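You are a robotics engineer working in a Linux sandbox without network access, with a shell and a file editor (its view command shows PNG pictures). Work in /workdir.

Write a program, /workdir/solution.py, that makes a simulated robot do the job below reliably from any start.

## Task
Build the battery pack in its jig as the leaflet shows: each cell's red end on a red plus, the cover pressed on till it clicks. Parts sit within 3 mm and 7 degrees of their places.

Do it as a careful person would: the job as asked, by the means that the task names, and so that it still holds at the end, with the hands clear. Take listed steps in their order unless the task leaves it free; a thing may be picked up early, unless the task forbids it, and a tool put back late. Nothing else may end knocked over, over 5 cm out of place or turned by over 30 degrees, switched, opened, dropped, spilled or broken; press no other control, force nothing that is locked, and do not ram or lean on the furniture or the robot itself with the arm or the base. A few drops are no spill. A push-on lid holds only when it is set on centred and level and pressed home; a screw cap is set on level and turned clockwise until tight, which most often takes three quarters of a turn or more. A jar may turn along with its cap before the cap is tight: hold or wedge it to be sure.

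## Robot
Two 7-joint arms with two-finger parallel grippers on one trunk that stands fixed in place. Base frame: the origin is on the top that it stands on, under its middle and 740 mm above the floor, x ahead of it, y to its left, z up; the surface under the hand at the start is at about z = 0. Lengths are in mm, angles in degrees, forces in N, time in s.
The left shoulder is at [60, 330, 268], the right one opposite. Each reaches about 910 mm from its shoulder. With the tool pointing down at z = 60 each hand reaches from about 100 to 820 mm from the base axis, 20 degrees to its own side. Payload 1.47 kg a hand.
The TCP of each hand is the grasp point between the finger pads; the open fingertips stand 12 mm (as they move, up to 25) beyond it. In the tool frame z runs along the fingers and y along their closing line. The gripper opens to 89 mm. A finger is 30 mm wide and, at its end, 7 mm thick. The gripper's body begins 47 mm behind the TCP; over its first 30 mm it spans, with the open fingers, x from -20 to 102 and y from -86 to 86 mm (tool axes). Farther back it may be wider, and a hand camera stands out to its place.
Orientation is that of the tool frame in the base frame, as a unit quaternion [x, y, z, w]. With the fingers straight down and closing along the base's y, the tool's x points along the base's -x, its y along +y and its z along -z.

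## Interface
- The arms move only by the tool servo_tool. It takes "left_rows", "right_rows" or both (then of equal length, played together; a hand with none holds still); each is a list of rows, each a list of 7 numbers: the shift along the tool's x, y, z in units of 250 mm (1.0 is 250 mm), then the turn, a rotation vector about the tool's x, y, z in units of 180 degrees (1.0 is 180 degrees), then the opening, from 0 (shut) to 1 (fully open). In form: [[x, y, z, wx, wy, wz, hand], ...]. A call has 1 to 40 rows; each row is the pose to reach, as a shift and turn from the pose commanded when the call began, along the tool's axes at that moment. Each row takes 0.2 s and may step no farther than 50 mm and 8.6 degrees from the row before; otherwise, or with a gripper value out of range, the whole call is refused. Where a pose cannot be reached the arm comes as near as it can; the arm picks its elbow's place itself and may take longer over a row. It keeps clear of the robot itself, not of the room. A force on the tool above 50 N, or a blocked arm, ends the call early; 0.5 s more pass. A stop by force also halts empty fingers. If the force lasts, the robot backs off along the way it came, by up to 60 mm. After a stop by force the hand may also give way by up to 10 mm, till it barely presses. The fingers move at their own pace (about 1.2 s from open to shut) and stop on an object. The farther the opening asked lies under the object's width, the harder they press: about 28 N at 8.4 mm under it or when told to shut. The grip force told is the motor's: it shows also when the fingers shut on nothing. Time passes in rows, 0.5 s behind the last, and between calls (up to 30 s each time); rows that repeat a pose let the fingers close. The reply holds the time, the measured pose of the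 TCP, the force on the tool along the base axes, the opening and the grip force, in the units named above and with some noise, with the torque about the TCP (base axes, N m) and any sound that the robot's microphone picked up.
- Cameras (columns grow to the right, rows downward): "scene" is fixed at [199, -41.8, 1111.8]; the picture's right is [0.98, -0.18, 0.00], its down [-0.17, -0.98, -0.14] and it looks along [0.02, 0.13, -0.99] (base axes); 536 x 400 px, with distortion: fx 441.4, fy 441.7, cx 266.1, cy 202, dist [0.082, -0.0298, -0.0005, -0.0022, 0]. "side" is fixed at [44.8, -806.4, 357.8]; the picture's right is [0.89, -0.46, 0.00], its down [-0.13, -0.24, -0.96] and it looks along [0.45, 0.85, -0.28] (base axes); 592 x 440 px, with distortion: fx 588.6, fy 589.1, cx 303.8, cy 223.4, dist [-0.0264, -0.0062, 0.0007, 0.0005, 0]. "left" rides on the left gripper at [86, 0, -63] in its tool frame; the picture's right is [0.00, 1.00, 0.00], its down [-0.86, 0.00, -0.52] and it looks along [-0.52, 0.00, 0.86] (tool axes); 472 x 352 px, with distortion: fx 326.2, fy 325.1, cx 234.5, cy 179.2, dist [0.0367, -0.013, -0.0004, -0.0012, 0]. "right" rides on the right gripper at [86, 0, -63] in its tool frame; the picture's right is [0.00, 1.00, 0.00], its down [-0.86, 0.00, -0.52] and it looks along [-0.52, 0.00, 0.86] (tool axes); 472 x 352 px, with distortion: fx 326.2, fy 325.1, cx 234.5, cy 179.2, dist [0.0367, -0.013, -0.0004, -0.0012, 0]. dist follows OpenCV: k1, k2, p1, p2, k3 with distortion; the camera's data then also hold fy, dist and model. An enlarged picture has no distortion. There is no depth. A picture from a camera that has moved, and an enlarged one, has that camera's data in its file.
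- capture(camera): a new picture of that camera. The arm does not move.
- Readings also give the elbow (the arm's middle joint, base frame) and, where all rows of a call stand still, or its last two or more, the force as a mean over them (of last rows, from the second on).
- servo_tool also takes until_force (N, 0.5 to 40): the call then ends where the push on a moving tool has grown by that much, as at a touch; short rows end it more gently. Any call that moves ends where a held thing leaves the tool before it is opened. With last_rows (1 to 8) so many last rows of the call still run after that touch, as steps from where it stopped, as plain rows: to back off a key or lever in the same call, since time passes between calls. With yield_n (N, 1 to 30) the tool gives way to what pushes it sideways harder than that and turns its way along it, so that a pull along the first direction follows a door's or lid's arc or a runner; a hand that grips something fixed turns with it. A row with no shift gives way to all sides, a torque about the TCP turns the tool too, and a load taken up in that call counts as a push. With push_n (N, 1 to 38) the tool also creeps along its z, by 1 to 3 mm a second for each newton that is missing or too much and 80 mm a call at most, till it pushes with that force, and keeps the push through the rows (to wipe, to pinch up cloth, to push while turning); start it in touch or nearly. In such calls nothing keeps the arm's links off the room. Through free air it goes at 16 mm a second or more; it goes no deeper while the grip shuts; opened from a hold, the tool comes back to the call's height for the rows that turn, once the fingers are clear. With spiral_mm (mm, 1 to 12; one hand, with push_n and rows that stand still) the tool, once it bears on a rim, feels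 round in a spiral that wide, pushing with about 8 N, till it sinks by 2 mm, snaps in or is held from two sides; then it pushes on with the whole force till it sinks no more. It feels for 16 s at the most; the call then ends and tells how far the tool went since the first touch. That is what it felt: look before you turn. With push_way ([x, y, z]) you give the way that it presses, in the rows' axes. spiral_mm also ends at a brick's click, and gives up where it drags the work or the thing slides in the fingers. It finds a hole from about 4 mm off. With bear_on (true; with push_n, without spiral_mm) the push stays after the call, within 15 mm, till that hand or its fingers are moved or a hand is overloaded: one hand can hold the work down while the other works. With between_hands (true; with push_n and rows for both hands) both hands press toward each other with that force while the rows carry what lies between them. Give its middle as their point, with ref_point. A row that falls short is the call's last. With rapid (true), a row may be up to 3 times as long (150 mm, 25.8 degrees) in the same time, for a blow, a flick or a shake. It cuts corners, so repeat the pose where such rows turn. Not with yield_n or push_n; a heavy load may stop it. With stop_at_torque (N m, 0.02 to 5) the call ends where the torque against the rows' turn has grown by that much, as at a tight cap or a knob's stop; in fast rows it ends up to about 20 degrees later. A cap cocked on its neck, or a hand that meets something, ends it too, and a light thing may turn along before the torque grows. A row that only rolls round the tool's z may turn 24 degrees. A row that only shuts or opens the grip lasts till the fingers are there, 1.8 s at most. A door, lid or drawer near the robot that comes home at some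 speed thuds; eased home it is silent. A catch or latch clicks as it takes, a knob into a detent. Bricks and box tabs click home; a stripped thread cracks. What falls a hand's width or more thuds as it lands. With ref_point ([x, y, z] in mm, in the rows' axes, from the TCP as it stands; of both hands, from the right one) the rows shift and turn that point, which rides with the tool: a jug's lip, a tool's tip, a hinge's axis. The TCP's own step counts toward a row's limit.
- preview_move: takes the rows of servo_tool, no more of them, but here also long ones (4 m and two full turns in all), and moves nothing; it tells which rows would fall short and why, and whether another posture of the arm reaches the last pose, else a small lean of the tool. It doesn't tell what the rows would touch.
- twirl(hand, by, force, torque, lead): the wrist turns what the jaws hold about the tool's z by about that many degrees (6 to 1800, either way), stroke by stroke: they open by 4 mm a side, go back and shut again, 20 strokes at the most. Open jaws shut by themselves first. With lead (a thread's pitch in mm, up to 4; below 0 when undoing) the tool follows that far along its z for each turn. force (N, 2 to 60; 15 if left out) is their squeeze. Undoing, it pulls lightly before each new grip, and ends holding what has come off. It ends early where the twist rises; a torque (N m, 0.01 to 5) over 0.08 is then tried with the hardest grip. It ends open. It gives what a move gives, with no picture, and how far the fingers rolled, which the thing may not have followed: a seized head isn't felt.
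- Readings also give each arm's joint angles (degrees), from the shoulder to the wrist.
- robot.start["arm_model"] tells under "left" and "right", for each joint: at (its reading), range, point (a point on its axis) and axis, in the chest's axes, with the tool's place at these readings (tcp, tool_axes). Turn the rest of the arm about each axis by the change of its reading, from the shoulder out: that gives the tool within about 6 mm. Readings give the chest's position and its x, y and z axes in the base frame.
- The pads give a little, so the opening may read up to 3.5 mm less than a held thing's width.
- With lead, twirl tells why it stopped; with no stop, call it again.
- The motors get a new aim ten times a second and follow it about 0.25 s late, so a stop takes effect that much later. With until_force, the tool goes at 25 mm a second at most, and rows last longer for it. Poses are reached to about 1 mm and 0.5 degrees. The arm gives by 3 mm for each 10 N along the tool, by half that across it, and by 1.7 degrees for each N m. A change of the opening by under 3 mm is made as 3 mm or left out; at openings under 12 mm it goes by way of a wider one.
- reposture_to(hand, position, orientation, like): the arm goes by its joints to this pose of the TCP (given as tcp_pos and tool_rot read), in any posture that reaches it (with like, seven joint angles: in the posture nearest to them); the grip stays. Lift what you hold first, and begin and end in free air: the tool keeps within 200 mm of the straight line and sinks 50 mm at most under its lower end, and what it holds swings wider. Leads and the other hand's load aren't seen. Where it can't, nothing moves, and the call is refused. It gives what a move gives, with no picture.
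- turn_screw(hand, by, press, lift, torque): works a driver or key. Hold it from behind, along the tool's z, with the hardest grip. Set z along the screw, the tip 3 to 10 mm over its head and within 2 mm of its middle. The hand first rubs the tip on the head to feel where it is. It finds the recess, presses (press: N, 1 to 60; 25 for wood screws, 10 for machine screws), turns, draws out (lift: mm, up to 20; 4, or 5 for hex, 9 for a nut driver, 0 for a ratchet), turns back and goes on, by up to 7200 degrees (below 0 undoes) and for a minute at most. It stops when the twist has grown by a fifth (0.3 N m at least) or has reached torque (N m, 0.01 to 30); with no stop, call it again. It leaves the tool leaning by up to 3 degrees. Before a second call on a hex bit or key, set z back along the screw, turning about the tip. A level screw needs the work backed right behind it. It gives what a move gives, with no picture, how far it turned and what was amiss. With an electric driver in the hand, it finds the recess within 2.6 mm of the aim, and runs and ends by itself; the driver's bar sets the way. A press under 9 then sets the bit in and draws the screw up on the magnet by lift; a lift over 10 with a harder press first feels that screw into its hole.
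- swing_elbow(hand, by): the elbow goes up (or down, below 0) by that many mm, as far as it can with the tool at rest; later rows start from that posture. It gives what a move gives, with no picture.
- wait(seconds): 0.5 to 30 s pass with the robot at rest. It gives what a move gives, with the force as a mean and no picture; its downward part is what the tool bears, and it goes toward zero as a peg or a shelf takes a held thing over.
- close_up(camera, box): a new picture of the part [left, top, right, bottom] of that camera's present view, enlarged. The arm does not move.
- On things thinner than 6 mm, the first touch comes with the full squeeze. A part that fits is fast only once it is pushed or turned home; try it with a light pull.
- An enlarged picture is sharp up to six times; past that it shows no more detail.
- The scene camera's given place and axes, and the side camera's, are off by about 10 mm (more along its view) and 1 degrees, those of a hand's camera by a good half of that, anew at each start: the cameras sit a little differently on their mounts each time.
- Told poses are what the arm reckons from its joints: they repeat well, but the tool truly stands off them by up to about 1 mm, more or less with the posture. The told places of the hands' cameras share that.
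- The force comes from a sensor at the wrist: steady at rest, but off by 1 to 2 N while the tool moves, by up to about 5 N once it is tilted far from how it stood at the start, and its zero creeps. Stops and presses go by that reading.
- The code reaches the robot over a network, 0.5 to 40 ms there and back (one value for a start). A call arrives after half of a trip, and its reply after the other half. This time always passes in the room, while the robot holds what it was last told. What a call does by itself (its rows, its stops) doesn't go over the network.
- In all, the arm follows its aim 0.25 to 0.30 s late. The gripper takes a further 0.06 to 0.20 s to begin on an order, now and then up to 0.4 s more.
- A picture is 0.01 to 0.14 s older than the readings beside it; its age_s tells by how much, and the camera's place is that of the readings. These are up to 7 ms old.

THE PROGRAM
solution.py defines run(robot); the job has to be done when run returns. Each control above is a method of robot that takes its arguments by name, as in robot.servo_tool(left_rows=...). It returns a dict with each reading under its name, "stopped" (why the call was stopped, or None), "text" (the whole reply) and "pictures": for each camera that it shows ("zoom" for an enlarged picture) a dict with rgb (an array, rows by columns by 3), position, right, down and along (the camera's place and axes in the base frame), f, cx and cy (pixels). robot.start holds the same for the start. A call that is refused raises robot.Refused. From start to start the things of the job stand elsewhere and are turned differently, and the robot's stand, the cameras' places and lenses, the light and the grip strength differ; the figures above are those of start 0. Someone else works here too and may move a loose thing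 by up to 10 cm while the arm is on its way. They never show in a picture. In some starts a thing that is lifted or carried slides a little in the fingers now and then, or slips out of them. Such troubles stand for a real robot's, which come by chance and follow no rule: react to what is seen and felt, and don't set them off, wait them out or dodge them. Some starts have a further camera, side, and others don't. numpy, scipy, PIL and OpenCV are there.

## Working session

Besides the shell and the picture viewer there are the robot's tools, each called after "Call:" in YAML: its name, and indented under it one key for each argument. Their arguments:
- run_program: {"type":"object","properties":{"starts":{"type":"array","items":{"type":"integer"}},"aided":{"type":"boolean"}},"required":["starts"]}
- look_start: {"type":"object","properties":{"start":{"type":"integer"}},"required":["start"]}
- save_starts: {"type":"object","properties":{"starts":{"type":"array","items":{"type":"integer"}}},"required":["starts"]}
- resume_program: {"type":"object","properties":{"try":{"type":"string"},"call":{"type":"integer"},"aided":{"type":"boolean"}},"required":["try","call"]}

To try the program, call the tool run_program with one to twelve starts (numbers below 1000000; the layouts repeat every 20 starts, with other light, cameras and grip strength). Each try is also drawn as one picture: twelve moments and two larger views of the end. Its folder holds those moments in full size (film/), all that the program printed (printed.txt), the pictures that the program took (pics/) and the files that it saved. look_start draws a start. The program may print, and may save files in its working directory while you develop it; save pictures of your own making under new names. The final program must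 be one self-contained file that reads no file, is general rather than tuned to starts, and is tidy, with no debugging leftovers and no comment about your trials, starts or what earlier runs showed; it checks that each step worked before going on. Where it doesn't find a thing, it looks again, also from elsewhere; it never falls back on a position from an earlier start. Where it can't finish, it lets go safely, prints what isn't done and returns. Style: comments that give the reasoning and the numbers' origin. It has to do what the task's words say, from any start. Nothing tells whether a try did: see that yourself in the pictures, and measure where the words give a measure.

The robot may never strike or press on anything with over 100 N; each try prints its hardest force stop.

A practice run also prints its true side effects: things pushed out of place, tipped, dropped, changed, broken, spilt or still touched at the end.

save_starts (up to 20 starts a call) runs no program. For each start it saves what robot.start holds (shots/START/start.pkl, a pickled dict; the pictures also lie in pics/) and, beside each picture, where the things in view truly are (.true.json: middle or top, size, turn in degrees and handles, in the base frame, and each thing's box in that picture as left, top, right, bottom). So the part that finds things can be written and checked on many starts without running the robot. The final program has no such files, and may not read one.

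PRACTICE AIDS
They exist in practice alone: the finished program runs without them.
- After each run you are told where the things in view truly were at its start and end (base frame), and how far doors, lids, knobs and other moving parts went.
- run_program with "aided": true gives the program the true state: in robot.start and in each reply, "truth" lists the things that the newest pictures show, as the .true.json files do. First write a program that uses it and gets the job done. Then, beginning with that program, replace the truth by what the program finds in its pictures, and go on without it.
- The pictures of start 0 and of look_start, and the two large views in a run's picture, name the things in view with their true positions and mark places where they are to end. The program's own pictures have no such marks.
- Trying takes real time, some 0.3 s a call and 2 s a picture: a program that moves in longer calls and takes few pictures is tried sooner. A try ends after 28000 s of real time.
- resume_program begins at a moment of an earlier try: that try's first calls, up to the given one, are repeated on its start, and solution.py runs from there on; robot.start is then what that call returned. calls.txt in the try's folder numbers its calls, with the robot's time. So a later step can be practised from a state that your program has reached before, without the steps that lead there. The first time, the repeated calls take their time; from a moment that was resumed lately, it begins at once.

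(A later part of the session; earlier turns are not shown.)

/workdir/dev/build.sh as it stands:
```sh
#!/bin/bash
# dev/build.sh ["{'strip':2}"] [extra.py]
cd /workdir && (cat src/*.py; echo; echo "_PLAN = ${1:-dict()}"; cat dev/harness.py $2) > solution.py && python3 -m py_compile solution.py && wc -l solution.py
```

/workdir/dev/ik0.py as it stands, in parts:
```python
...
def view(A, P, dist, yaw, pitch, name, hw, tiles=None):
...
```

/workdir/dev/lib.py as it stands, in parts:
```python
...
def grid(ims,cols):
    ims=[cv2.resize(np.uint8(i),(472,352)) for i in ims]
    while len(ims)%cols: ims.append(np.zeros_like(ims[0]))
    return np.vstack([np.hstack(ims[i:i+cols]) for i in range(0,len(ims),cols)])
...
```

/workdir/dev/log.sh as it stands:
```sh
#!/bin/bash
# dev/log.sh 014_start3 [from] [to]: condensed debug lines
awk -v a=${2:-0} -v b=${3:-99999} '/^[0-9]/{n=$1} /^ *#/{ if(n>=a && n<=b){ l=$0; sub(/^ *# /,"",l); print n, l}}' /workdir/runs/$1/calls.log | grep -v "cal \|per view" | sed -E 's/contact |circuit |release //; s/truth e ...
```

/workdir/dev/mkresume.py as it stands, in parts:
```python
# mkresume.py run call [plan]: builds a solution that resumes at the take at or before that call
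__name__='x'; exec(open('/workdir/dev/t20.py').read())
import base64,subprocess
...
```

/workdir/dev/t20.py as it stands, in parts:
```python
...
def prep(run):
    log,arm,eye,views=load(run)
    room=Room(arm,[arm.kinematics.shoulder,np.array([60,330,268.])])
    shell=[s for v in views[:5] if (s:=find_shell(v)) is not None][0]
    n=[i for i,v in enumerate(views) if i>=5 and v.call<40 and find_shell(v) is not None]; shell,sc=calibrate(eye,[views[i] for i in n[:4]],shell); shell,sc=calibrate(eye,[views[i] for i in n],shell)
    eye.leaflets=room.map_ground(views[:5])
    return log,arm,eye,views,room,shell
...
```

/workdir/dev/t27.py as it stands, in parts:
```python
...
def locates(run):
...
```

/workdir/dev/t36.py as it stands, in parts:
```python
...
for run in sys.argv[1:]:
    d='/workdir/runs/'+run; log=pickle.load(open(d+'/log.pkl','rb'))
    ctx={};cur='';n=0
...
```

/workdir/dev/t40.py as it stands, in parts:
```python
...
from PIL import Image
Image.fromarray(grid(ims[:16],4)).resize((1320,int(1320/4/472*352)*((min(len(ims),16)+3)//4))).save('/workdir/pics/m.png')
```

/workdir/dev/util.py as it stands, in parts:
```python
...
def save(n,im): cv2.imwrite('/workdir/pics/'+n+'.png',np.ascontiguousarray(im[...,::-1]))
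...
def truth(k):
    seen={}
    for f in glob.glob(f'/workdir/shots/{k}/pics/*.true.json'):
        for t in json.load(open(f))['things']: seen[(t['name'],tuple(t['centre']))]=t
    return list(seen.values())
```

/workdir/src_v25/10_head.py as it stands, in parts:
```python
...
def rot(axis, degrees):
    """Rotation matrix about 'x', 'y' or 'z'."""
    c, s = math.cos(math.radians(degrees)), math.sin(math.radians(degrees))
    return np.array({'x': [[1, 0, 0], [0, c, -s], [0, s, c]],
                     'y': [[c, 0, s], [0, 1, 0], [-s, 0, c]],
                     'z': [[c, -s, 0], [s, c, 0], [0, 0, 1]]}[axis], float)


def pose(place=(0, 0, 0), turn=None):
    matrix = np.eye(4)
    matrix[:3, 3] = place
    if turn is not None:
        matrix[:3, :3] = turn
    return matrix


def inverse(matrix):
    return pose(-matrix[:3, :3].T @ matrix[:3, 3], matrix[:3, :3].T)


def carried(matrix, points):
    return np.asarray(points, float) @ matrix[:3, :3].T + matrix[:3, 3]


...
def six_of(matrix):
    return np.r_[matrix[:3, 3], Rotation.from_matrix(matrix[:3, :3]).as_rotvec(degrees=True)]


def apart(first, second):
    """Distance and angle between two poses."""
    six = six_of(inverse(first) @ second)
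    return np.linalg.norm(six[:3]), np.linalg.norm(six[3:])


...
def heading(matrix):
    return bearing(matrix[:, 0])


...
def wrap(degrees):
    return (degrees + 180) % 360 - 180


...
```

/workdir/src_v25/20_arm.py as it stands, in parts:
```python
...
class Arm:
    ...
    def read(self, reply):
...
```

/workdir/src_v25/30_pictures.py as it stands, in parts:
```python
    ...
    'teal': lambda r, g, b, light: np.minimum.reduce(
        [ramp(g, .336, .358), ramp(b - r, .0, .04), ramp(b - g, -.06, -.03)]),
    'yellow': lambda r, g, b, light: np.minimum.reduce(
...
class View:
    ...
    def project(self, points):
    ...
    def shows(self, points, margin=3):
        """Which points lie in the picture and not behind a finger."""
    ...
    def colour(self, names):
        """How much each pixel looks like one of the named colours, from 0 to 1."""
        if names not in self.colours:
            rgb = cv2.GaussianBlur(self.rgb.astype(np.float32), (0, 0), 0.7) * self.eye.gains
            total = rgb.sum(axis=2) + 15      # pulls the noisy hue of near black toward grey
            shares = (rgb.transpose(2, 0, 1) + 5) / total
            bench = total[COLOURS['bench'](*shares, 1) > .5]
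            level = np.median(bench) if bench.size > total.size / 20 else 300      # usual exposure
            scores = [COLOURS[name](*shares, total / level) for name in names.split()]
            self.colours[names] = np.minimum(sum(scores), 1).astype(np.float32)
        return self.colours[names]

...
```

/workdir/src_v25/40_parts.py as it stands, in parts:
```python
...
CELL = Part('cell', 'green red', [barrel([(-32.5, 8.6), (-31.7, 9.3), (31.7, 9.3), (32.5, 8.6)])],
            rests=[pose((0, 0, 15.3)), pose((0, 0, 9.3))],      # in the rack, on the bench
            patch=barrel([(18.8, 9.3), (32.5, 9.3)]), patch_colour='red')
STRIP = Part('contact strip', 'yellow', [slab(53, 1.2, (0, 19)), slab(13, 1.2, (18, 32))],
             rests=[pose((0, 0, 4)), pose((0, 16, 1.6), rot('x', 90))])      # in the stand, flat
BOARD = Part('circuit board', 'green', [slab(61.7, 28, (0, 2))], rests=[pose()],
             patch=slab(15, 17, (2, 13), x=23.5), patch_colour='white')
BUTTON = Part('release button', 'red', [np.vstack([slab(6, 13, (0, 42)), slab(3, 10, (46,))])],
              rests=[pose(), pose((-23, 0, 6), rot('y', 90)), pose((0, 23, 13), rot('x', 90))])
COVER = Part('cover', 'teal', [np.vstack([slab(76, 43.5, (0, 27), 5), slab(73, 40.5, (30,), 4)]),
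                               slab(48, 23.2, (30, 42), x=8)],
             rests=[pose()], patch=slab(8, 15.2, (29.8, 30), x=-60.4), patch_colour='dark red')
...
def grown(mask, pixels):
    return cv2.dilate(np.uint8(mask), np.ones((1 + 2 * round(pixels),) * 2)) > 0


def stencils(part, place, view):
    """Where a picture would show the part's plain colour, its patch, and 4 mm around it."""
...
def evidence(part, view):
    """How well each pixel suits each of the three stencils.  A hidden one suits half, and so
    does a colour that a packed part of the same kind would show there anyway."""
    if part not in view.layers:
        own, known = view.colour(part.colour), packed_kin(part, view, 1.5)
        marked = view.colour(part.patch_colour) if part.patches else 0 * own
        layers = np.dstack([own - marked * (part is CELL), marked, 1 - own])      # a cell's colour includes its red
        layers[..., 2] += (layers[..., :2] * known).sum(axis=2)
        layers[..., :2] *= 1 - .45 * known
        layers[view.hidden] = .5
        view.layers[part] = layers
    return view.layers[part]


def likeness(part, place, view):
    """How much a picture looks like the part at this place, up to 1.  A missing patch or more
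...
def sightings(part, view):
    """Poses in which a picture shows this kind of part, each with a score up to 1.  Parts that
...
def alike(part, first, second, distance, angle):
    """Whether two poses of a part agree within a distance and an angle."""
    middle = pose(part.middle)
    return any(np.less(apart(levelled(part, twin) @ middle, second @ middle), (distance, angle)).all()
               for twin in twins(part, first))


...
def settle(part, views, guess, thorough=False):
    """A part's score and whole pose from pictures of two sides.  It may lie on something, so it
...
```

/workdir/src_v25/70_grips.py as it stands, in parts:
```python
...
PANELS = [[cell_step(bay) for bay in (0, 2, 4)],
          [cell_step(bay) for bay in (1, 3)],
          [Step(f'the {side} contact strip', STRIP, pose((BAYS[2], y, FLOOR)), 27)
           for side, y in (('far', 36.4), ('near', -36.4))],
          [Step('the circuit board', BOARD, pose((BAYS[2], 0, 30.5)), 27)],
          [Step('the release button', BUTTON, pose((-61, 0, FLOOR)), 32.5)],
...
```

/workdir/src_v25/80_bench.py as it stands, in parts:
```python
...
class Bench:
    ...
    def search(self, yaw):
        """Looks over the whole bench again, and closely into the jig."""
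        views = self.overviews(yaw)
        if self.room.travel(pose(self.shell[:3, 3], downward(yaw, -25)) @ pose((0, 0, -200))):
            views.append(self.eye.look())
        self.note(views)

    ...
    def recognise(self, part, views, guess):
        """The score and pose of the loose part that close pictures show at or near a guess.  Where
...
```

```bash
cd /workdir && cat > dev/t42.py <<'EOF'
# overviews: best true score / best false score per part, and the cover's colour
__name__='x'; exec(open('/workdir/dev/t20.py').read())
run=sys.argv[1]
try: log,arm,eye,views,room,shell=prep(run)
except Exception as e: print(run,'skip',repr(e)[:40]); sys.exit()
T=truth(int(run.split('start')[1])%20); o=[]
for part in (BOARD,COVER):
    good=[];bad=[0]
    t=[t for t in T if t['name'].endswith(part.name.split()[-1])]
    if not t: continue
    t=t[0]
    for v in views[:5]:
        if v.size[0]!=472 or v.lens[0,0]>400: continue
        for sc,pl in sightings(part,v):
            c=carried(pl,part.middle); e=np.linalg.norm(c-t['centre']); dy=wrap(heading(pl)-t['yaw'])
            (good if e<10 and abs(dy)<15 else bad).append(sc)
    o.append('%s %s bad %.2f'%(part.name.split()[-1],' '.join('%.2f'%g for g in sorted(good)[::-1][:3]).ljust(14),max(bad)))
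print(run[4:].ljust(8),' | '.join(o),flush=True)
EOF
ls runs/*/log.pkl | sed 's/runs\///; s/\/log.pkl//' | awk -F_start '{r[$2]=$0} END{for(k in r) print r[k]}' | sort > dev/runs.txt
time (cat dev/runs.txt | xargs -P 2 -n 1 python3 dev/t42.py 2>&1 | sort > dev/ov_old.txt); cat dev/ov_old.txt
```

```text
008_start10 skip Trouble('too few marks of the shell were
008_start15 skip Trouble('too few marks of the shell were
008_start7 skip Trouble('too few marks of the shell were
019_start6 skip KeyError('right')
start0   board 0.66 0.63 0.57 bad 0.00 | cover 0.62 0.54      bad 0.00
start1   board 0.64 0.59      bad 0.00 | cover 0.43 0.31      bad 0.00
start100 board 0.67 0.67 0.54 bad 0.00 | cover 0.66 0.57      bad 0.00
start101 board 0.67 0.60      bad 0.00 | cover 0.49 0.45      bad 0.00
start102 board 0.67 0.59      bad 0.00 | cover 0.56 0.41      bad 0.00
start103 board 0.65 0.64 0.62 bad 0.00 | cover 0.37           bad 0.38
start104 board 0.72 0.66      bad 0.32 | cover 0.50           bad 0.36
start105 board 0.65 0.64 0.63 bad 0.00 | cover 0.72 0.58      bad 0.00
start106 board 0.64 0.48      bad 0.33 | cover 0.66 0.64 0.46 bad 0.00
start107 board 0.63 0.60 0.33 bad 0.00 | cover 0.72 0.57 0.55 bad 0.00
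start108 board 0.71 0.70      bad 0.32 | cover 0.69 0.60      bad 0.00
start109 board 0.63 0.60 0.47 bad 0.00 | cover 0.53 0.48      bad 0.00
start11  board 0.65 0.56 0.46 bad 0.00 | cover 0.38 0.36      bad 0.00
start110 board 0.73 0.63 0.54 bad 0.00 | cover 0.72 0.56      bad 0.00
start111 board 0.72 0.72 0.51 bad 0.00 | cover 0.39 0.37      bad 0.00
start112 board 0.72 0.60      bad 0.32 | cover 0.69 0.52 0.40 bad 0.00
start113 board 0.71 0.55 0.33 bad 0.31 | cover 0.64 0.55      bad 0.00
start114 board 0.68 0.67 0.66 bad 0.00 | cover 0.81 0.66 0.65 bad 0.00
start115 board 0.70 0.63      bad 0.00 | cover 0.59 0.35      bad 0.00
start116 board 0.68 0.62 0.53 bad 0.00 | cover 0.63 0.50      bad 0.30
start117 board 0.63 0.48      bad 0.31 | cover 0.55 0.50 0.46 bad 0.00
start118 board 0.66 0.66 0.56 bad 0.00 | cover 0.69 0.58      bad 0.00
start119 board 0.75 0.68 0.67 bad 0.00 | cover 0.74 0.59      bad 0.00
start12  board 0.73 0.62      bad 0.00 | cover 0.65 0.56 0.44 bad 0.00
start120 board 0.67 0.59 0.54 bad 0.00 | cover 0.64 0.42      bad 0.00
start121 board 0.66 0.59      bad 0.00 | cover 0.59 0.48      bad 0.00
start13  board 0.71 0.58      bad 0.00 | cover 0.65 0.56      bad 0.00
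start130 board 0.68 0.54 0.50 bad 0.33 | cover 0.65           bad 0.00
start14  board 0.65 0.65 0.52 bad 0.00 | cover 0.74 0.66 0.60 bad 0.00
start16  board 0.63 0.53 0.46 bad 0.00 | cover 0.69 0.55      bad 0.00
start17  board 0.68 0.63      bad 0.00 | cover 0.60 0.58 0.44 bad 0.00
start18  board 0.67 0.63 0.55 bad 0.00 | cover 0.59 0.48      bad 0.00
start19  board 0.70 0.66 0.59 bad 0.00 | cover 0.64 0.46 0.45 bad 0.00
start20  board 0.59 0.53 0.49 bad 0.00 | cover 0.42 0.37      bad 0.00
start203 board 0.63 0.61 0.60 bad 0.31 | cover                bad 0.00
start209 board 0.61 0.52 0.33 bad 0.00 | cover 0.60 0.54      bad 0.30
start21  board 0.67 0.64      bad 0.00 | cover 0.53 0.53      bad 0.00
start22  board 0.69 0.57      bad 0.00 | cover 0.69 0.67      bad 0.00
start24  board 0.62 0.54 0.30 bad 0.00 | cover 0.40           bad 0.31
start25  board 0.69 0.63 0.62 bad 0.00 | cover 0.74 0.54      bad 0.00
start27  board 0.73 0.70      bad 0.00 | cover 0.63 0.61 0.57 bad 0.00
start3   board 0.70 0.68 0.66 bad 0.00 | cover 0.45           bad 0.33
start30  board 0.73 0.63 0.51 bad 0.00 | cover 0.64 0.36      bad 0.00
start36  board 0.68 0.48 0.46 bad 0.00 | cover 0.58 0.48      bad 0.00
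start39  board 0.74 0.68 0.65 bad 0.00 | cover 0.70 0.52 0.49 bad 0.00
start5   board 0.67 0.54 0.51 bad 0.00 | cover 0.67 0.53      bad 0.00
start8   board 0.68 0.65      bad 0.31 | cover 0.73 0.73      bad 0.00
start9   board 0.60 0.59 0.53 bad 0.00 | cover 0.64 0.62      bad 0.00
real	1m54.694s
user	3m40.921s
sys	0m5.087s
```

```bash
cd /workdir && cat > dev/t43.py <<'EOF'
__name__='x'; exec(open('/workdir/dev/t20.py').read())
from PIL import Image
ims=[]
for run in sys.argv[1:]:
    log,arm,eye,views,room,shell=prep(run)
    t=[t for t in truth(int(run.split('start')[1])%20) if t['name'].endswith('cover')][0]
    pl=pose((*t['centre'][:2],0),rot('z',t['yaw']))
    for v in views[:5]:
        if v.shows(carried(pl,COVER.box)).mean()<.9: continue
        rgb=np.minimum(cv2.GaussianBlur(v.rgb.astype(np.float32),(0,0),.7)*eye.gains,255*eye.gains.min()); tot=rgb.sum(2)+15; sh=(rgb+5)/tot[...,None]
        st=stencils(COVER,pl,v); m=cv2.erode(np.uint8(st[...,0]),np.ones((5,5)))>0; ring=grown(st.any(2),8)&~st.any(2)
        lev=np.median(tot[ring]); 
        f=lambda m:'g '+str(np.percentile(sh[...,1][m],(15,50,85)).round(3))+' b-r '+str(np.percentile((sh[...,2]-sh[...,0])[m],(15,50,85)).round(3))+' b-g '+str(np.percentile((sh[...,2]-sh[...,1])[m],(15,50,85)).round(3))
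        with np.printoptions(precision=3): print(run[9:],'C',f(m),'L%.2f'%(np.median(tot[m])/lev),'| bench',np.median(sh[ring],axis=0).round(3),[round(cv2.mean(evidence(COVER,v),k)[i],2) for i,k in enumerate(cv2.split(st.view(np.uint8)))])
        x,y=v.project(carried(pl,[COVER.middle]))[0].astype(int); 
        cut=lambda a:cv2.getRectSubPix(np.uint8(a),(160,120),(float(x),float(y)))
        ims+=[cut(v.rgb),cut(np.clip(evidence(COVER,v),0,1)[...,[1,0,2]]*np.array([255,255,80]))]
g=grid(ims,8); Image.fromarray(g).resize((1320,g.shape[0]*1320//g.shape[1])).save('/workdir/pics/m.png')
EOF
python3 dev/t43.py 026_start203 022_start103 016_start11 023_start111 020_start24 017_start20 015_start1 023_start130 023_start114
```

```text
203 C g [0.347 0.352 0.357] b-r [0.068 0.082 0.101] b-g [0.011 0.014 0.016] L1.14 | bench [0.284 0.331 0.385] [0.7, 0.39, 0.94]
103 C g [0.35  0.355 0.361] b-r [0.09  0.105 0.122] b-g [0.015 0.019 0.023] L1.07 | bench [0.282 0.33  0.388] [0.8, 0.52, 0.94]
11 C g [0.344 0.35  0.36 ] b-r [0.059 0.078 0.113] b-g [0.013 0.015 0.017] L1.10 | bench [0.283 0.331 0.386] [0.64, 0.62, 0.99]
11 C g [0.344 0.353 0.364] b-r [0.061 0.089 0.125] b-g [0.013 0.015 0.017] L1.07 | bench [0.283 0.331 0.386] [0.74, 0.53, 0.9]
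111 C g [0.346 0.351 0.36 ] b-r [0.066 0.085 0.112] b-g [0.01  0.015 0.02 ] L1.07 | bench [0.283 0.331 0.386] [0.68, 0.57, 0.97]
111 C g [0.346 0.354 0.364] b-r [0.067 0.094 0.126] b-g [0.01  0.015 0.019] L1.08 | bench [0.283 0.331 0.386] [0.77, 0.63, 0.89]
24 C g [0.348 0.352 0.359] b-r [0.076 0.09  0.114] b-g [0.015 0.017 0.019] L1.14 | bench [0.281 0.331 0.388] [0.74, 0.69, 0.89]
20 C g [0.347 0.353 0.36 ] b-r [0.072 0.095 0.121] b-g [0.015 0.018 0.021] L1.06 | bench [0.28  0.331 0.388] [0.73, 0.53, 0.96]
20 C g [0.348 0.355 0.363] b-r [0.078 0.099 0.128] b-g [0.015 0.018 0.02 ] L1.06 | bench [0.282 0.331 0.387] [0.77, 0.41, 0.92]
1 C g [0.344 0.349 0.357] b-r [0.069 0.086 0.114] b-g [0.017 0.019 0.021] L1.13 | bench [0.281 0.329 0.389] [0.63, 0.8, 0.99]
1 C g [0.343 0.35  0.356] b-r [0.066 0.089 0.109] b-g [0.018 0.019 0.021] L1.20 | bench [0.281 0.329 0.39 ] [0.65, 0.58, 0.97]
130 C g [0.351 0.36  0.372] b-r [0.084 0.116 0.176] b-g [0.014 0.018 0.023] L0.93 | bench [0.281 0.331 0.388] [0.85, 0.78, 0.95]
130 C g [0.344 0.353 0.365] b-r [0.064 0.092 0.133] b-g [0.014 0.017 0.02 ] L1.14 | bench [0.281 0.331 0.388] [0.72, 0.22, 0.87]
114 C g [0.361 0.37  0.374] b-r [0.112 0.137 0.152] b-g [0.009 0.014 0.018] L0.86 | bench [0.283 0.331 0.385] [0.91, 0.78, 0.98]
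114 C g [0.366 0.374 0.378] b-r [0.127 0.152 0.168] b-g [0.01  0.015 0.02 ] L0.82 | bench [0.282 0.331 0.386] [0.93, 0.88, 0.94]
```

View /workdir/pics/m.png

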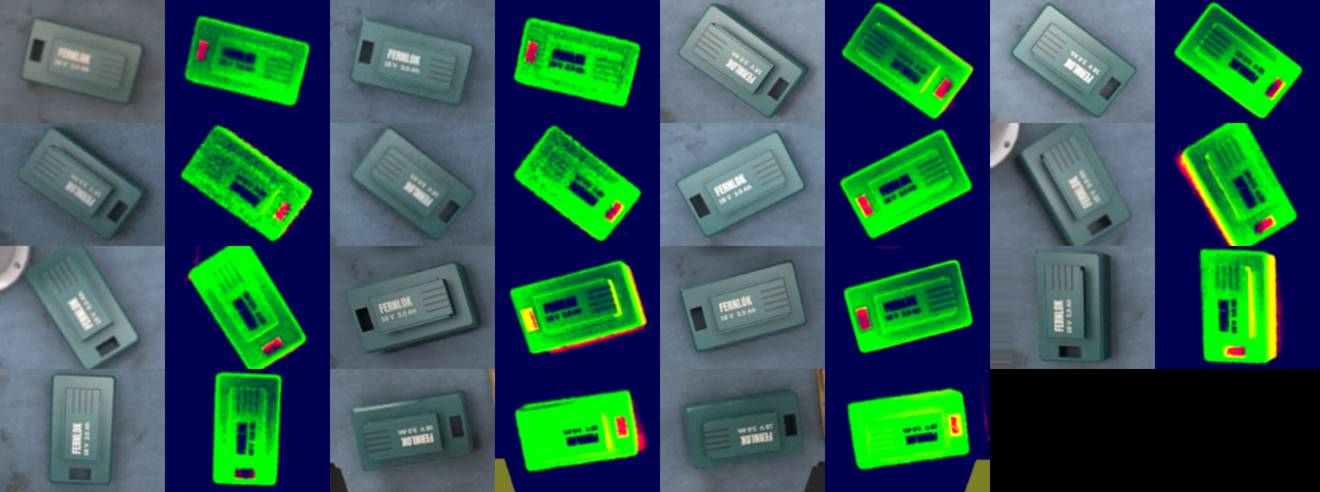

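```bash
cd /workdir && cat > dev/t44.py <<'EOF'
# board and cover: scores where they are (with flipped rival), and at the seat where they are absent
__name__='x'; exec(open('/workdir/dev/t27.py').read())
run=sys.argv[1]; o=[]; L=list(locates(run)); seats={p[0].part:p[0].seat for p in PANELS}
for n,bench,part,vs,guess,old,ts in locates(run):
    at_seat=any(s.part is part and alike(part,guess,bench.shell@s.seat,1,1) for p in PANELS for s in p)
    if part in (BOARD,COVER):
        sc,pl=bench.recognise(part,vs,guess)
        flip=pl@pose(turn=rot('z',180))
        d=apart((guess if at_seat else old)@pose(part.middle),pl@pose(part.middle))
        print('POS',part.name.split()[-1],run,n,int(at_seat),'%.2f %.2f %.1f %.1f'%(sc,settle(part,vs,flip)[0],*d),flush=True)
    if at_seat and part is STRIP and len(bench.eye.packed)==6 and 'b' not in o:
        o.append('b'); sc,pl=bench.recognise(BOARD,vs,bench.shell@seats[BOARD]); print('NEG board',run,n,1,'%.2f'%sc,flush=True)
    if at_seat and part is BUTTON and 'c' not in o:
        o.append('c'); sc,pl=bench.recognise(COVER,vs,bench.shell@seats[COVER]); print('NEG cover',run,n,1,'%.2f'%sc,flush=True)
EOF
cat > dev/t44s.py <<'EOF'
import sys,numpy as np
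rows=[l.split() for l in open(sys.argv[1]) if l[:3] in('POS','NEG')]
for p in('board','cover'):
    for seat in '01':
        r=[x for x in rows if x[:2]==['POS',p] and x[4]==seat]; a=np.array([[float(v) for v in x[5:]] for x in r])
        print(p,'seat' if seat=='1' else 'bench',len(r),'med %.2f'%np.median(a[:,0]),'low',[(x[2][9:],x[3],x[5]) for x in sorted(r,key=lambda x:float(x[5]))[:5]],'flip/true',np.sort(a[:,1]/a[:,0])[-3:].round(2),'err',np.sort(a[:,2])[-4:],np.sort(a[:,3])[-4:])
    print(p,'NEG',sorted([x[5] for x in rows if x[:2]==['NEG',p]])[-6:])
EOF
grep -E "^02[1-6]" dev/runs.txt > dev/runs2.txt; wc -l dev/runs2.txt; time (cat dev/runs2.txt | timeout 560 xargs -P 2 -n 1 python3 dev/t44.py > dev/loc_old.txt 2>&1); python3 dev/t44s.py dev/loc_old.txt
```

```text
28 dev/runs2.txt
board bench 39 med 0.52 low [('102', '604', '0.19'), ('209', '460', '0.21'), ('209', '434', '0.22'), ('209', '518', '0.23'), ('209', '489', '0.27')] flip/true [0.55 0.57 0.58] err [0. 0. 0. 0.] [0. 0. 0. 0.]
board seat 21 med 0.49 low [('209', '405', '0.25'), ('105', '406', '0.30'), ('117', '437', '0.34'), ('106', '395', '0.36'), ('130', '485', '0.36')] flip/true [0.37 0.39 0.48] err [1.4 1.4 1.5 1.6] [0.7 0.7 0.8 0.9]
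board NEG ['0.08', '0.08', '0.08', '0.08', '0.09', '0.09']
cover bench 48 med 0.63 low [('116', '890', '0.19'), ('121', '475', '0.40'), ('109', '430', '0.41'), ('17', '479', '0.45'), ('12', '753', '0.48')] flip/true [0.77 0.86 1.47] err [0. 0. 0. 0.] [0. 0. 0. 0.]
cover seat 22 med 0.67 low [('105', '491', '0.57'), ('109', '481', '0.58'), ('130', '572', '0.60'), ('102', '770', '0.62'), ('106', '481', '0.62')] flip/true [0.57 0.58 0.63] err [3.2 3.4 3.6 3.9] [0.8 1.1 1.3 1.7]
cover NEG ['0.03', '0.03', '0.03', '0.05', '0.05', '0.06']
real	5m1.470s
user	9m20.470s
sys	0m3.923s
```

```bash
cd /workdir && python3 - <<'EOF'
import re
p='src/30_pictures.py'; s=open(p).read()
old="""            rgb = cv2.GaussianBlur(self.rgb.astype(np.float32), (0, 0), 0.7) * self.eye.gains
"""
new="""            rgb = cv2.GaussianBlur(self.rgb.astype(np.float32), (0, 0), 0.7) * self.eye.gains
            rgb = np.minimum(rgb, 255 * self.eye.gains.min())      # what is overexposed stays white
"""
assert old in s; open(p,'w').write(s.replace(old,new))
p='src/40_parts.py'; s=open(p).read()
old="""        layers = np.dstack([own - marked * (part is CELL), marked, 1 - own])      # a cell's colour includes its red
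"""
new="""        if part is CELL:      # its colour includes its red
            layers = np.dstack([own - marked, marked, 1 - own])
        else:                 # a patch that glare or blur has paled still makes a hole, which counts half
            layers = np.dstack([own, np.maximum(marked, (1 - own) / 2), 1 - own])
"""
assert old in s; open(p,'w').write(s.replace(old,new))
EOF
grep -n "layers\[" src/*.py; time (cat dev/runs2.txt | timeout 570 xargs -P 2 -n 1 python3 dev/t44.py > dev/loc_new.txt 2>&1); python3 dev/t44s.py dev/loc_new.txt
```

```text
src/40_parts.py:177:        view.layers[part, margin] = known
src/40_parts.py:178:    return view.layers[part, margin]
src/40_parts.py:191:        layers[..., 2] += (layers[..., :2] * known).sum(axis=2)
src/40_parts.py:192:        layers[..., :2] *= 1 - .45 * known
src/40_parts.py:193:        layers[view.hidden] = .5
src/40_parts.py:194:        view.layers[part] = layers
src/40_parts.py:195:    return view.layers[part]
src/40_parts.py:234:    mask = cv2.morphologyEx(np.uint8(layers[..., 2] < .5), cv2.MORPH_CLOSE, np.ones((5, 5)))      # labels, discs
src/40_parts.py:253:            layers[explained] = 0, 0, 1
board bench 39 med 0.59 low [('102', '604', '0.24'), ('209', '460', '0.30'), ('209', '547', '0.35'), ('105', '371', '0.36'), ('209', '434', '0.37')] flip/true [0.44 0.5  0.5 ] err [0. 0. 0. 0.] [0. 0. 0. 0.]
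board seat 21 med 0.55 low [('209', '405', '0.39'), ('105', '406', '0.42'), ('117', '437', '0.43'), ('102', '683', '0.48'), ('106', '395', '0.49')] flip/true [0.31 0.33 0.36] err [1.4 1.4 1.5 1.6] [0.7 0.7 0.8 0.9]
board NEG ['0.10', '0.10', '0.10', '0.10', '0.11', '0.11']
cover bench 48 med 0.64 low [('116', '890', '0.19'), ('121', '475', '0.40'), ('109', '430', '0.43'), ('17', '479', '0.45'), ('12', '753', '0.49')] flip/true [0.77 0.81 1.68] err [0. 0. 0. 0.] [0. 0. 0. 0.]
cover seat 22 med 0.67 low [('105', '491', '0.58'), ('109', '481', '0.59'), ('130', '572', '0.61'), ('106', '481', '0.62'), ('102', '770', '0.63')] flip/true [0.59 0.63 0.67] err [3.2 3.4 3.6 3.9] [0.8 1.1 1.4 1.7]
cover NEG ['0.03', '0.03', '0.03', '0.05', '0.06', '0.06']
real	5m12.932s
user	9m37.197s
sys	0m4.800s
```

```bash
cd /workdir && cat dev/runs.txt | xargs -P 2 -n 1 python3 dev/t42.py 2>&1 | sort | grep -v skip > dev/ov_new.txt; for f in old new; do echo $f; python3 - <<EOF
import re,numpy as np
R=[l for l in open('/workdir/dev/ov_$f.txt') if 'skip' not in l]
for p in('board','cover'):
    m=[(l.split()[0][5:],re.search(p+r' ([0-9. ]*)bad ([0-9.]+)',l)) for l in R]
    g=sorted((max([0]+[float(x) for x in a[1].split()]),float(a[2]),n) for n,a in m)
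    print(p,'lowest',g[:7],'median',g[len(g)//2][0],'bad',sorted(x[1] for x in g)[-8:],'bad>good',[x for x in g if x[1]>x[0]-.05])
EOF
done
```

```text
old
board lowest [(0.59, 0.0, '20'), (0.6, 0.0, '9'), (0.61, 0.0, '209'), (0.62, 0.0, '24'), (0.63, 0.0, '107'), (0.63, 0.0, '109'), (0.63, 0.0, '16')] median 0.67 bad [0.31, 0.31, 0.31, 0.32, 0.32, 0.32, 0.33, 0.33] bad>good []
cover lowest [(0, 0.0, '203'), (0.37, 0.38, '103'), (0.38, 0.0, '11'), (0.39, 0.0, '111'), (0.4, 0.31, '24'), (0.42, 0.0, '20'), (0.43, 0.0, '1')] median 0.64 bad [0.0, 0.0, 0.3, 0.3, 0.31, 0.33, 0.36, 0.38] bad>good [(0, 0.0, '203'), (0.37, 0.38, '103')]
new
board lowest [(0.65, 0.0, '20'), (0.65, 0.0, '9'), (0.66, 0.0, '209'), (0.66, 0.31, '117'), (0.67, 0.0, '1'), (0.67, 0.0, '109'), (0.68, 0.0, '16')] median 0.71 bad [0.0, 0.31, 0.31, 0.31, 0.32, 0.32, 0.33, 0.33] bad>good []
cover lowest [(0.33, 0.32, '203'), (0.39, 0.0, '11'), (0.39, 0.0, '111'), (0.39, 0.39, '103'), (0.4, 0.34, '24'), (0.44, 0.0, '1'), (0.44, 0.0, '20')] median 0.64 bad [0.0, 0.0, 0.0, 0.32, 0.33, 0.34, 0.34, 0.39] bad>good [(0.33, 0.32, '203'), (0.39, 0.39, '103')]
```

```bash
cd /workdir && cat > dev/t45.py <<'EOF'
__name__='x'; exec(open('/workdir/dev/t20.py').read())
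for run in sys.argv[1:]:
    log,arm,eye,views,room,shell=prep(run)
    t=[t for t in truth(int(run.split('start')[1])%20) if t['name'].endswith('cover')][0]
    tp=pose((*t['centre'][:2],0),rot('z',t['yaw']))
    T=lambda pl,v:[round(cv2.mean(evidence(COVER,v),k)[i],2) for i,k in enumerate(cv2.split(stencils(COVER,pl,v).view(np.uint8)))]
    for k,v in enumerate(views[:5]):
        if v.shows(carried(tp,COVER.box)).mean()<.3: continue
        print(run[9:],k,'shown %.2f'%v.shows(carried(tp,COVER.box)).mean(),'true',T(tp,v),'%.2f'%likeness(COVER,tp,v),[('%.2f'%sc,T(pl,v),'%.2f'%likeness(COVER,pl,v),six_of(inverse(tp)@pl).round(0)[[0,1,5]].tolist()) for sc,pl in sightings(COVER,v)])
EOF
python3 dev/t45.py 026_start203 022_start103 016_start11 023_start111 020_start24 017_start20 015_start1
```

```text
203 2 shown 0.50 true [0.79, 0.0, 0.96] 0.40 [('0.32', [0.64, 0.64, 0.95], '0.39', [32.0, 0.0, 178.0])]
203 4 shown 1.00 true [0.7, 0.52, 0.94] 0.45 [('0.33', [0.68, 0.53, 0.84], '0.40', [1.0, 1.0, 3.0])]
103 2 shown 0.50 true [0.87, 0.0, 0.96] 0.44 [('0.39', [0.73, 0.79, 0.93], '0.48', [25.0, -3.0, -179.0])]
103 4 shown 1.00 true [0.8, 0.58, 0.94] 0.55 [('0.39', [0.79, 0.57, 0.82], '0.48', [1.0, -0.0, 3.0])]
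11 2 shown 1.00 true [0.64, 0.64, 0.99] 0.48 [('0.39', [0.63, 0.61, 0.93], '0.43', [-2.0, -1.0, 0.0])]
11 4 shown 1.00 true [0.74, 0.56, 0.9] 0.48 [('0.37', [0.71, 0.55, 0.8], '0.42', [-1.0, -3.0, 0.0])]
111 2 shown 1.00 true [0.68, 0.59, 0.97] 0.48 [('0.38', [0.67, 0.55, 0.92], '0.43', [-2.0, -1.0, 1.0])]
111 4 shown 1.00 true [0.77, 0.63, 0.89] 0.53 [('0.39', [0.75, 0.56, 0.82], '0.46', [-1.0, -1.0, -3.0])]
24 0 shown 1.00 true [0.74, 0.71, 0.89] 0.55 [('0.40', [0.73, 0.64, 0.85], '0.49', [1.0, 2.0, 3.0])]
24 2 shown 0.50 true [0.85, 0.0, 0.91] 0.41 [('0.34', [0.71, 0.74, 0.92], '0.44', [26.0, 3.0, 176.0])]
20 0 shown 1.00 true [0.73, 0.59, 0.96] 0.51 [('0.44', [0.73, 0.6, 0.96], '0.51', [-2.0, 0.0, -0.0])]
20 2 shown 1.00 true [0.77, 0.53, 0.92] 0.49 [('0.42', [0.78, 0.54, 0.94], '0.51', [-1.0, -2.0, -2.0])]
1 2 shown 1.00 true [0.63, 0.82, 0.99] 0.55 [('0.44', [0.62, 0.81, 0.89], '0.49', [0.0, -3.0, -0.0])]
1 4 shown 1.00 true [0.65, 0.62, 0.97] 0.47 [('0.32', [0.61, 0.55, 0.78], '0.36', [-2.0, -2.0, -0.0])]
```

```bash
cd /workdir && sed -i 's/\[ramp(g, .336, .358), ramp(b - r, .0, .04)/[ramp(g, .336, .348), ramp(b - r, .0, .04)/' src/30_pictures.py && grep -n "ramp(g, .336" src/*.py && python3 dev/t45.py 026_start203 022_start103 016_start11 023_start111 020_start24 017_start20 015_start1; cat > dev/ovs.py <<'EOF'
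import re,sys,numpy as np
R=[l for l in open(sys.argv[1]) if 'skip' not in l]
for p in('board','cover'):
    m=[(l.split()[0][5:],re.search(p+r' ([0-9. ]*)bad ([0-9.]+)',l)) for l in R]
    g=sorted((max([0]+[float(x) for x in a[1].split()]),float(a[2]),n) for n,a in m)
    print(p,'lowest',g[:7],'median',g[len(g)//2][0],'bad',sorted(x[1] for x in g)[-8:],'bad>good',[x for x in g if x[1]>x[0]-.05])
EOF
cat dev/runs.txt | xargs -P 2 -n 1 python3 dev/t42.py 2>&1 | sort > dev/ov_new2.txt; python3 dev/ovs.py dev/ov_new2.txt
```

```text
src/30_pictures.py:19:        [ramp(g, .336, .348), ramp(b - r, .0, .04), ramp(b - g, -.06, -.03)]),
203 2 shown 0.50 true [0.93, 0.0, 0.92] 0.46 [('0.36', [0.76, 0.62, 0.91], '0.44', [33.0, 1.0, 178.0])]
203 4 shown 1.00 true [0.94, 0.44, 0.9] 0.53 [('0.41', [0.92, 0.44, 0.82], '0.49', [1.0, -0.0, 2.0])]
103 2 shown 0.50 true [0.94, 0.0, 0.94] 0.47 [('0.41', [0.78, 0.79, 0.88], '0.49', [25.0, -3.0, -179.0])]
103 4 shown 1.00 true [0.94, 0.53, 0.9] 0.59 [('0.45', [0.93, 0.53, 0.79], '0.53', [-2.0, -0.0, 3.0])]
11 2 shown 1.00 true [0.86, 0.62, 0.98] 0.62 [('0.50', [0.84, 0.57, 0.85], '0.53', [-2.0, -2.0, 0.0])]
11 4 shown 1.00 true [0.9, 0.55, 0.86] 0.56 [('0.48', [0.89, 0.53, 0.77], '0.50', [-0.0, 1.0, -0.0])]
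111 2 shown 1.00 true [0.9, 0.57, 0.95] 0.60 [('0.49', [0.88, 0.53, 0.86], '0.53', [-2.0, -2.0, 1.0])]
111 4 shown 1.00 true [0.93, 0.63, 0.84] 0.61 [('0.49', [0.91, 0.59, 0.81], '0.56', [0.0, 1.0, -2.0])]
24 0 shown 1.00 true [0.94, 0.69, 0.84] 0.65 [('0.54', [0.92, 0.64, 0.77], '0.58', [1.0, -1.0, 0.0])]
24 2 shown 0.50 true [0.94, 0.0, 0.87] 0.45 []
20 0 shown 1.00 true [0.92, 0.55, 0.93] 0.60 [('0.53', [0.92, 0.56, 0.95], '0.62', [-2.0, 0.0, -1.0])]
20 2 shown 1.00 true [0.93, 0.46, 0.88] 0.53 [('0.47', [0.93, 0.46, 0.87], '0.52', [-1.0, -2.0, -2.0])]
1 2 shown 1.00 true [0.87, 0.8, 0.98] 0.73 [('0.59', [0.85, 0.79, 0.85], '0.65', [0.0, -3.0, -1.0])]
1 4 shown 1.00 true [0.88, 0.58, 0.94] 0.60 [('0.46', [0.85, 0.53, 0.77], '0.48', [-2.0, -2.0, -0.0])]
board lowest [(0.65, 0.0, '20'), (0.65, 0.0, '9'), (0.66, 0.0, '209'), (0.66, 0.31, '117'), (0.67, 0.0, '1'), (0.67, 0.0, '109'), (0.68, 0.0, '16')] median 0.71 bad [0.0, 0.31, 0.31, 0.31, 0.32, 0.32, 0.33, 0.33] bad>good []
cover lowest [(0.41, 0.36, '203'), (0.45, 0.41, '103'), (0.49, 0.0, '111'), (0.5, 0.0, '11'), (0.53, 0.0, '20'), (0.54, 0.0, '24'), (0.54, 0.38, '3')] median 0.68 bad [0.0, 0.0, 0.0, 0.34, 0.34, 0.36, 0.38, 0.41] bad>good [(0.45, 0.41, '103')]
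```

```bash
cd /workdir && (cat dev/runs2.txt | timeout 570 xargs -P 2 -n 1 python3 dev/t44.py > dev/loc_new2.txt 2>&1); python3 dev/t44s.py dev/loc_new2.txt; W=150 dev/log.sh 024_start116 820 960 | cut -c1-150 | head -24; W=150 dev/log.sh 021_start102 590 640 | head
```

```text
board bench 39 med 0.59 low [('102', '604', '0.24'), ('209', '460', '0.30'), ('209', '547', '0.35'), ('105', '371', '0.36'), ('209', '434', '0.37')] flip/true [0.44 0.5  0.5 ] err [0. 0. 0. 0.] [0. 0. 0. 0.]
board seat 21 med 0.55 low [('209', '405', '0.39'), ('105', '406', '0.42'), ('117', '437', '0.43'), ('102', '683', '0.48'), ('106', '395', '0.49')] flip/true [0.31 0.33 0.36] err [1.4 1.4 1.5 1.6] [0.7 0.7 0.8 0.9]
board NEG ['0.10', '0.10', '0.10', '0.10', '0.11', '0.11']
cover bench 48 med 0.66 low [('116', '890', '0.23'), ('121', '475', '0.43'), ('109', '430', '0.46'), ('17', '479', '0.50'), ('119', '579', '0.52')] flip/true [0.77 0.83 1.35] err [0.3 0.4 0.7 1.9] [0.4 0.4 0.5 0.8]
cover seat 22 med 0.71 low [('105', '491', '0.64'), ('109', '481', '0.65'), ('130', '572', '0.66'), ('203', '584', '0.67'), ('102', '770', '0.68')] flip/true [0.57 0.57 0.62] err [3.1 3.2 3.4 3.4] [0.8 0.8 0.8 0.8]
cover NEG ['0.03', '0.03', '0.04', '0.05', '0.06', '0.06']
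820 locate cover 0.64 E [0. 0.6 -0.] yaw -0.2 tilt 0
823 grip 1 46.4 28.90 0.41 15.00
826 near cover 0.35 [0.36 -0.65 -0.01 -0. 0. -0.99] E [-0.1 -0.2 -0.1] yaw -1.2 tilt 0
833 hand cover 0.49 [-0.11 1.12 0.01 0.4 -0. 0.01] E [-0.4 0. -0.2] yaw -0.3 tilt 0
834 INJECTED
835 TROUBLE Trouble('it slipped out of the fingers')
835 ===== the cover
857 loose [cover 0.56 [138, -189, 21] -33 0]
864 locate cover 0.65 E [0.5 0.7 -0.1] yaw -0.4 tilt 0
875 STEADY [(37.03), (36.77)] 0.0
879 grip 1 46.4 38.5 2.76 30.00
882 near cover 0.03 [-0.43 0.31 0. -0. 0. -1.65] E [87.3 -38.8 -0.1] yaw -2.0 tilt 0
890 locate cover 0.19 E [-1.2 0.2 -0.] yaw -0.2 tilt 0
890 TROUBLE Trouble('the cover is not where it was expected')
890 ===== the cover
909 loose [cover 0.58 [51, -150, 21] -32 0]
921 locate cover 0.6 E [-0.4 -0.1 -0.] yaw -0.3 tilt 0
932 STEADY [(36.77), (36.61)] 0.0
942 grip 0 46.4 0 0.0 0.01
945 near cover 0.54 [-1. -0.82 -0.02 -0.01 0.01 -1.31] E [-1.7 -0.2 -0.1] yaw -1.6 tilt 0
952 hand cover 0.57 [-0.78 0.68 0.01 0. -0. -1.15] E [0.3 0.9 -0.1] yaw -0.4 tilt 0
590 locate board 0.67 
593 grip 0 34 0 0.0 0.00
596 near board 0.0 [0. 0. 0. 0. 0. 0.] 
604 locate board 0.19 
604 TROUBLE Trouble('the board is not where it was expected')
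604 ===== the board
626 loose [board 0.70 [546, -344, 6] 165 0] [cover 0.56 [261, -337, 21] -169 0] [button 0.82 [405, -3, 23] 95 0] [button 0.53 [413, -11, 13] 70 90]
```

```bash
cd /workdir && sed -n 6,24p src/30_pictures.py && dev/build.sh
```

```text
    return np.clip((value - low) / (high - low), 0, 1)


# Colours go by the shares of red, green and blue after balancing on the leaflet's paper,
# so shade does not matter, and by light: brightness as a multiple of the bench's.
# Each ramp lies midway between the thing and its neighbours:
#   bench .285 .33 .385    wood  .42 .34 .24    strip .46 .40 .14, in glare .40 .37 .23
#   cell  .23  .48 .29     board .26 .43 .31    cover .23 .38 .39, in glare .30 .35 .35
#   red   .60  .21 .19
COLOURS = {
    'red': lambda r, g, b, light: ramp(r - g, .13, .27),
    'green': lambda r, g, b, light: np.minimum(ramp(g - b, .0, .06), ramp(g - r, .0, .10)),
    'teal': lambda r, g, b, light: np.minimum.reduce(
        [ramp(g, .336, .348), ramp(b - r, .0, .04), ramp(b - g, -.06, -.03)]),
    'yellow': lambda r, g, b, light: np.minimum.reduce(
        [ramp(g - b, .11, .15), ramp((g - b) / np.maximum(r - b, .01), .63, .73), ramp(r - g, -.08, -.02)]),
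    'wood': lambda r, g, b, light: np.minimum(ramp(r - b, .06, .12), ramp(r - g, .2, .15)),
    'bench': lambda r, g, b, light: np.minimum(ramp(b - r, .04, .06), ramp(g, .35, .34)),
    'white': lambda r, g, b, light: np.minimum.reduce(
1828 solution.py
```

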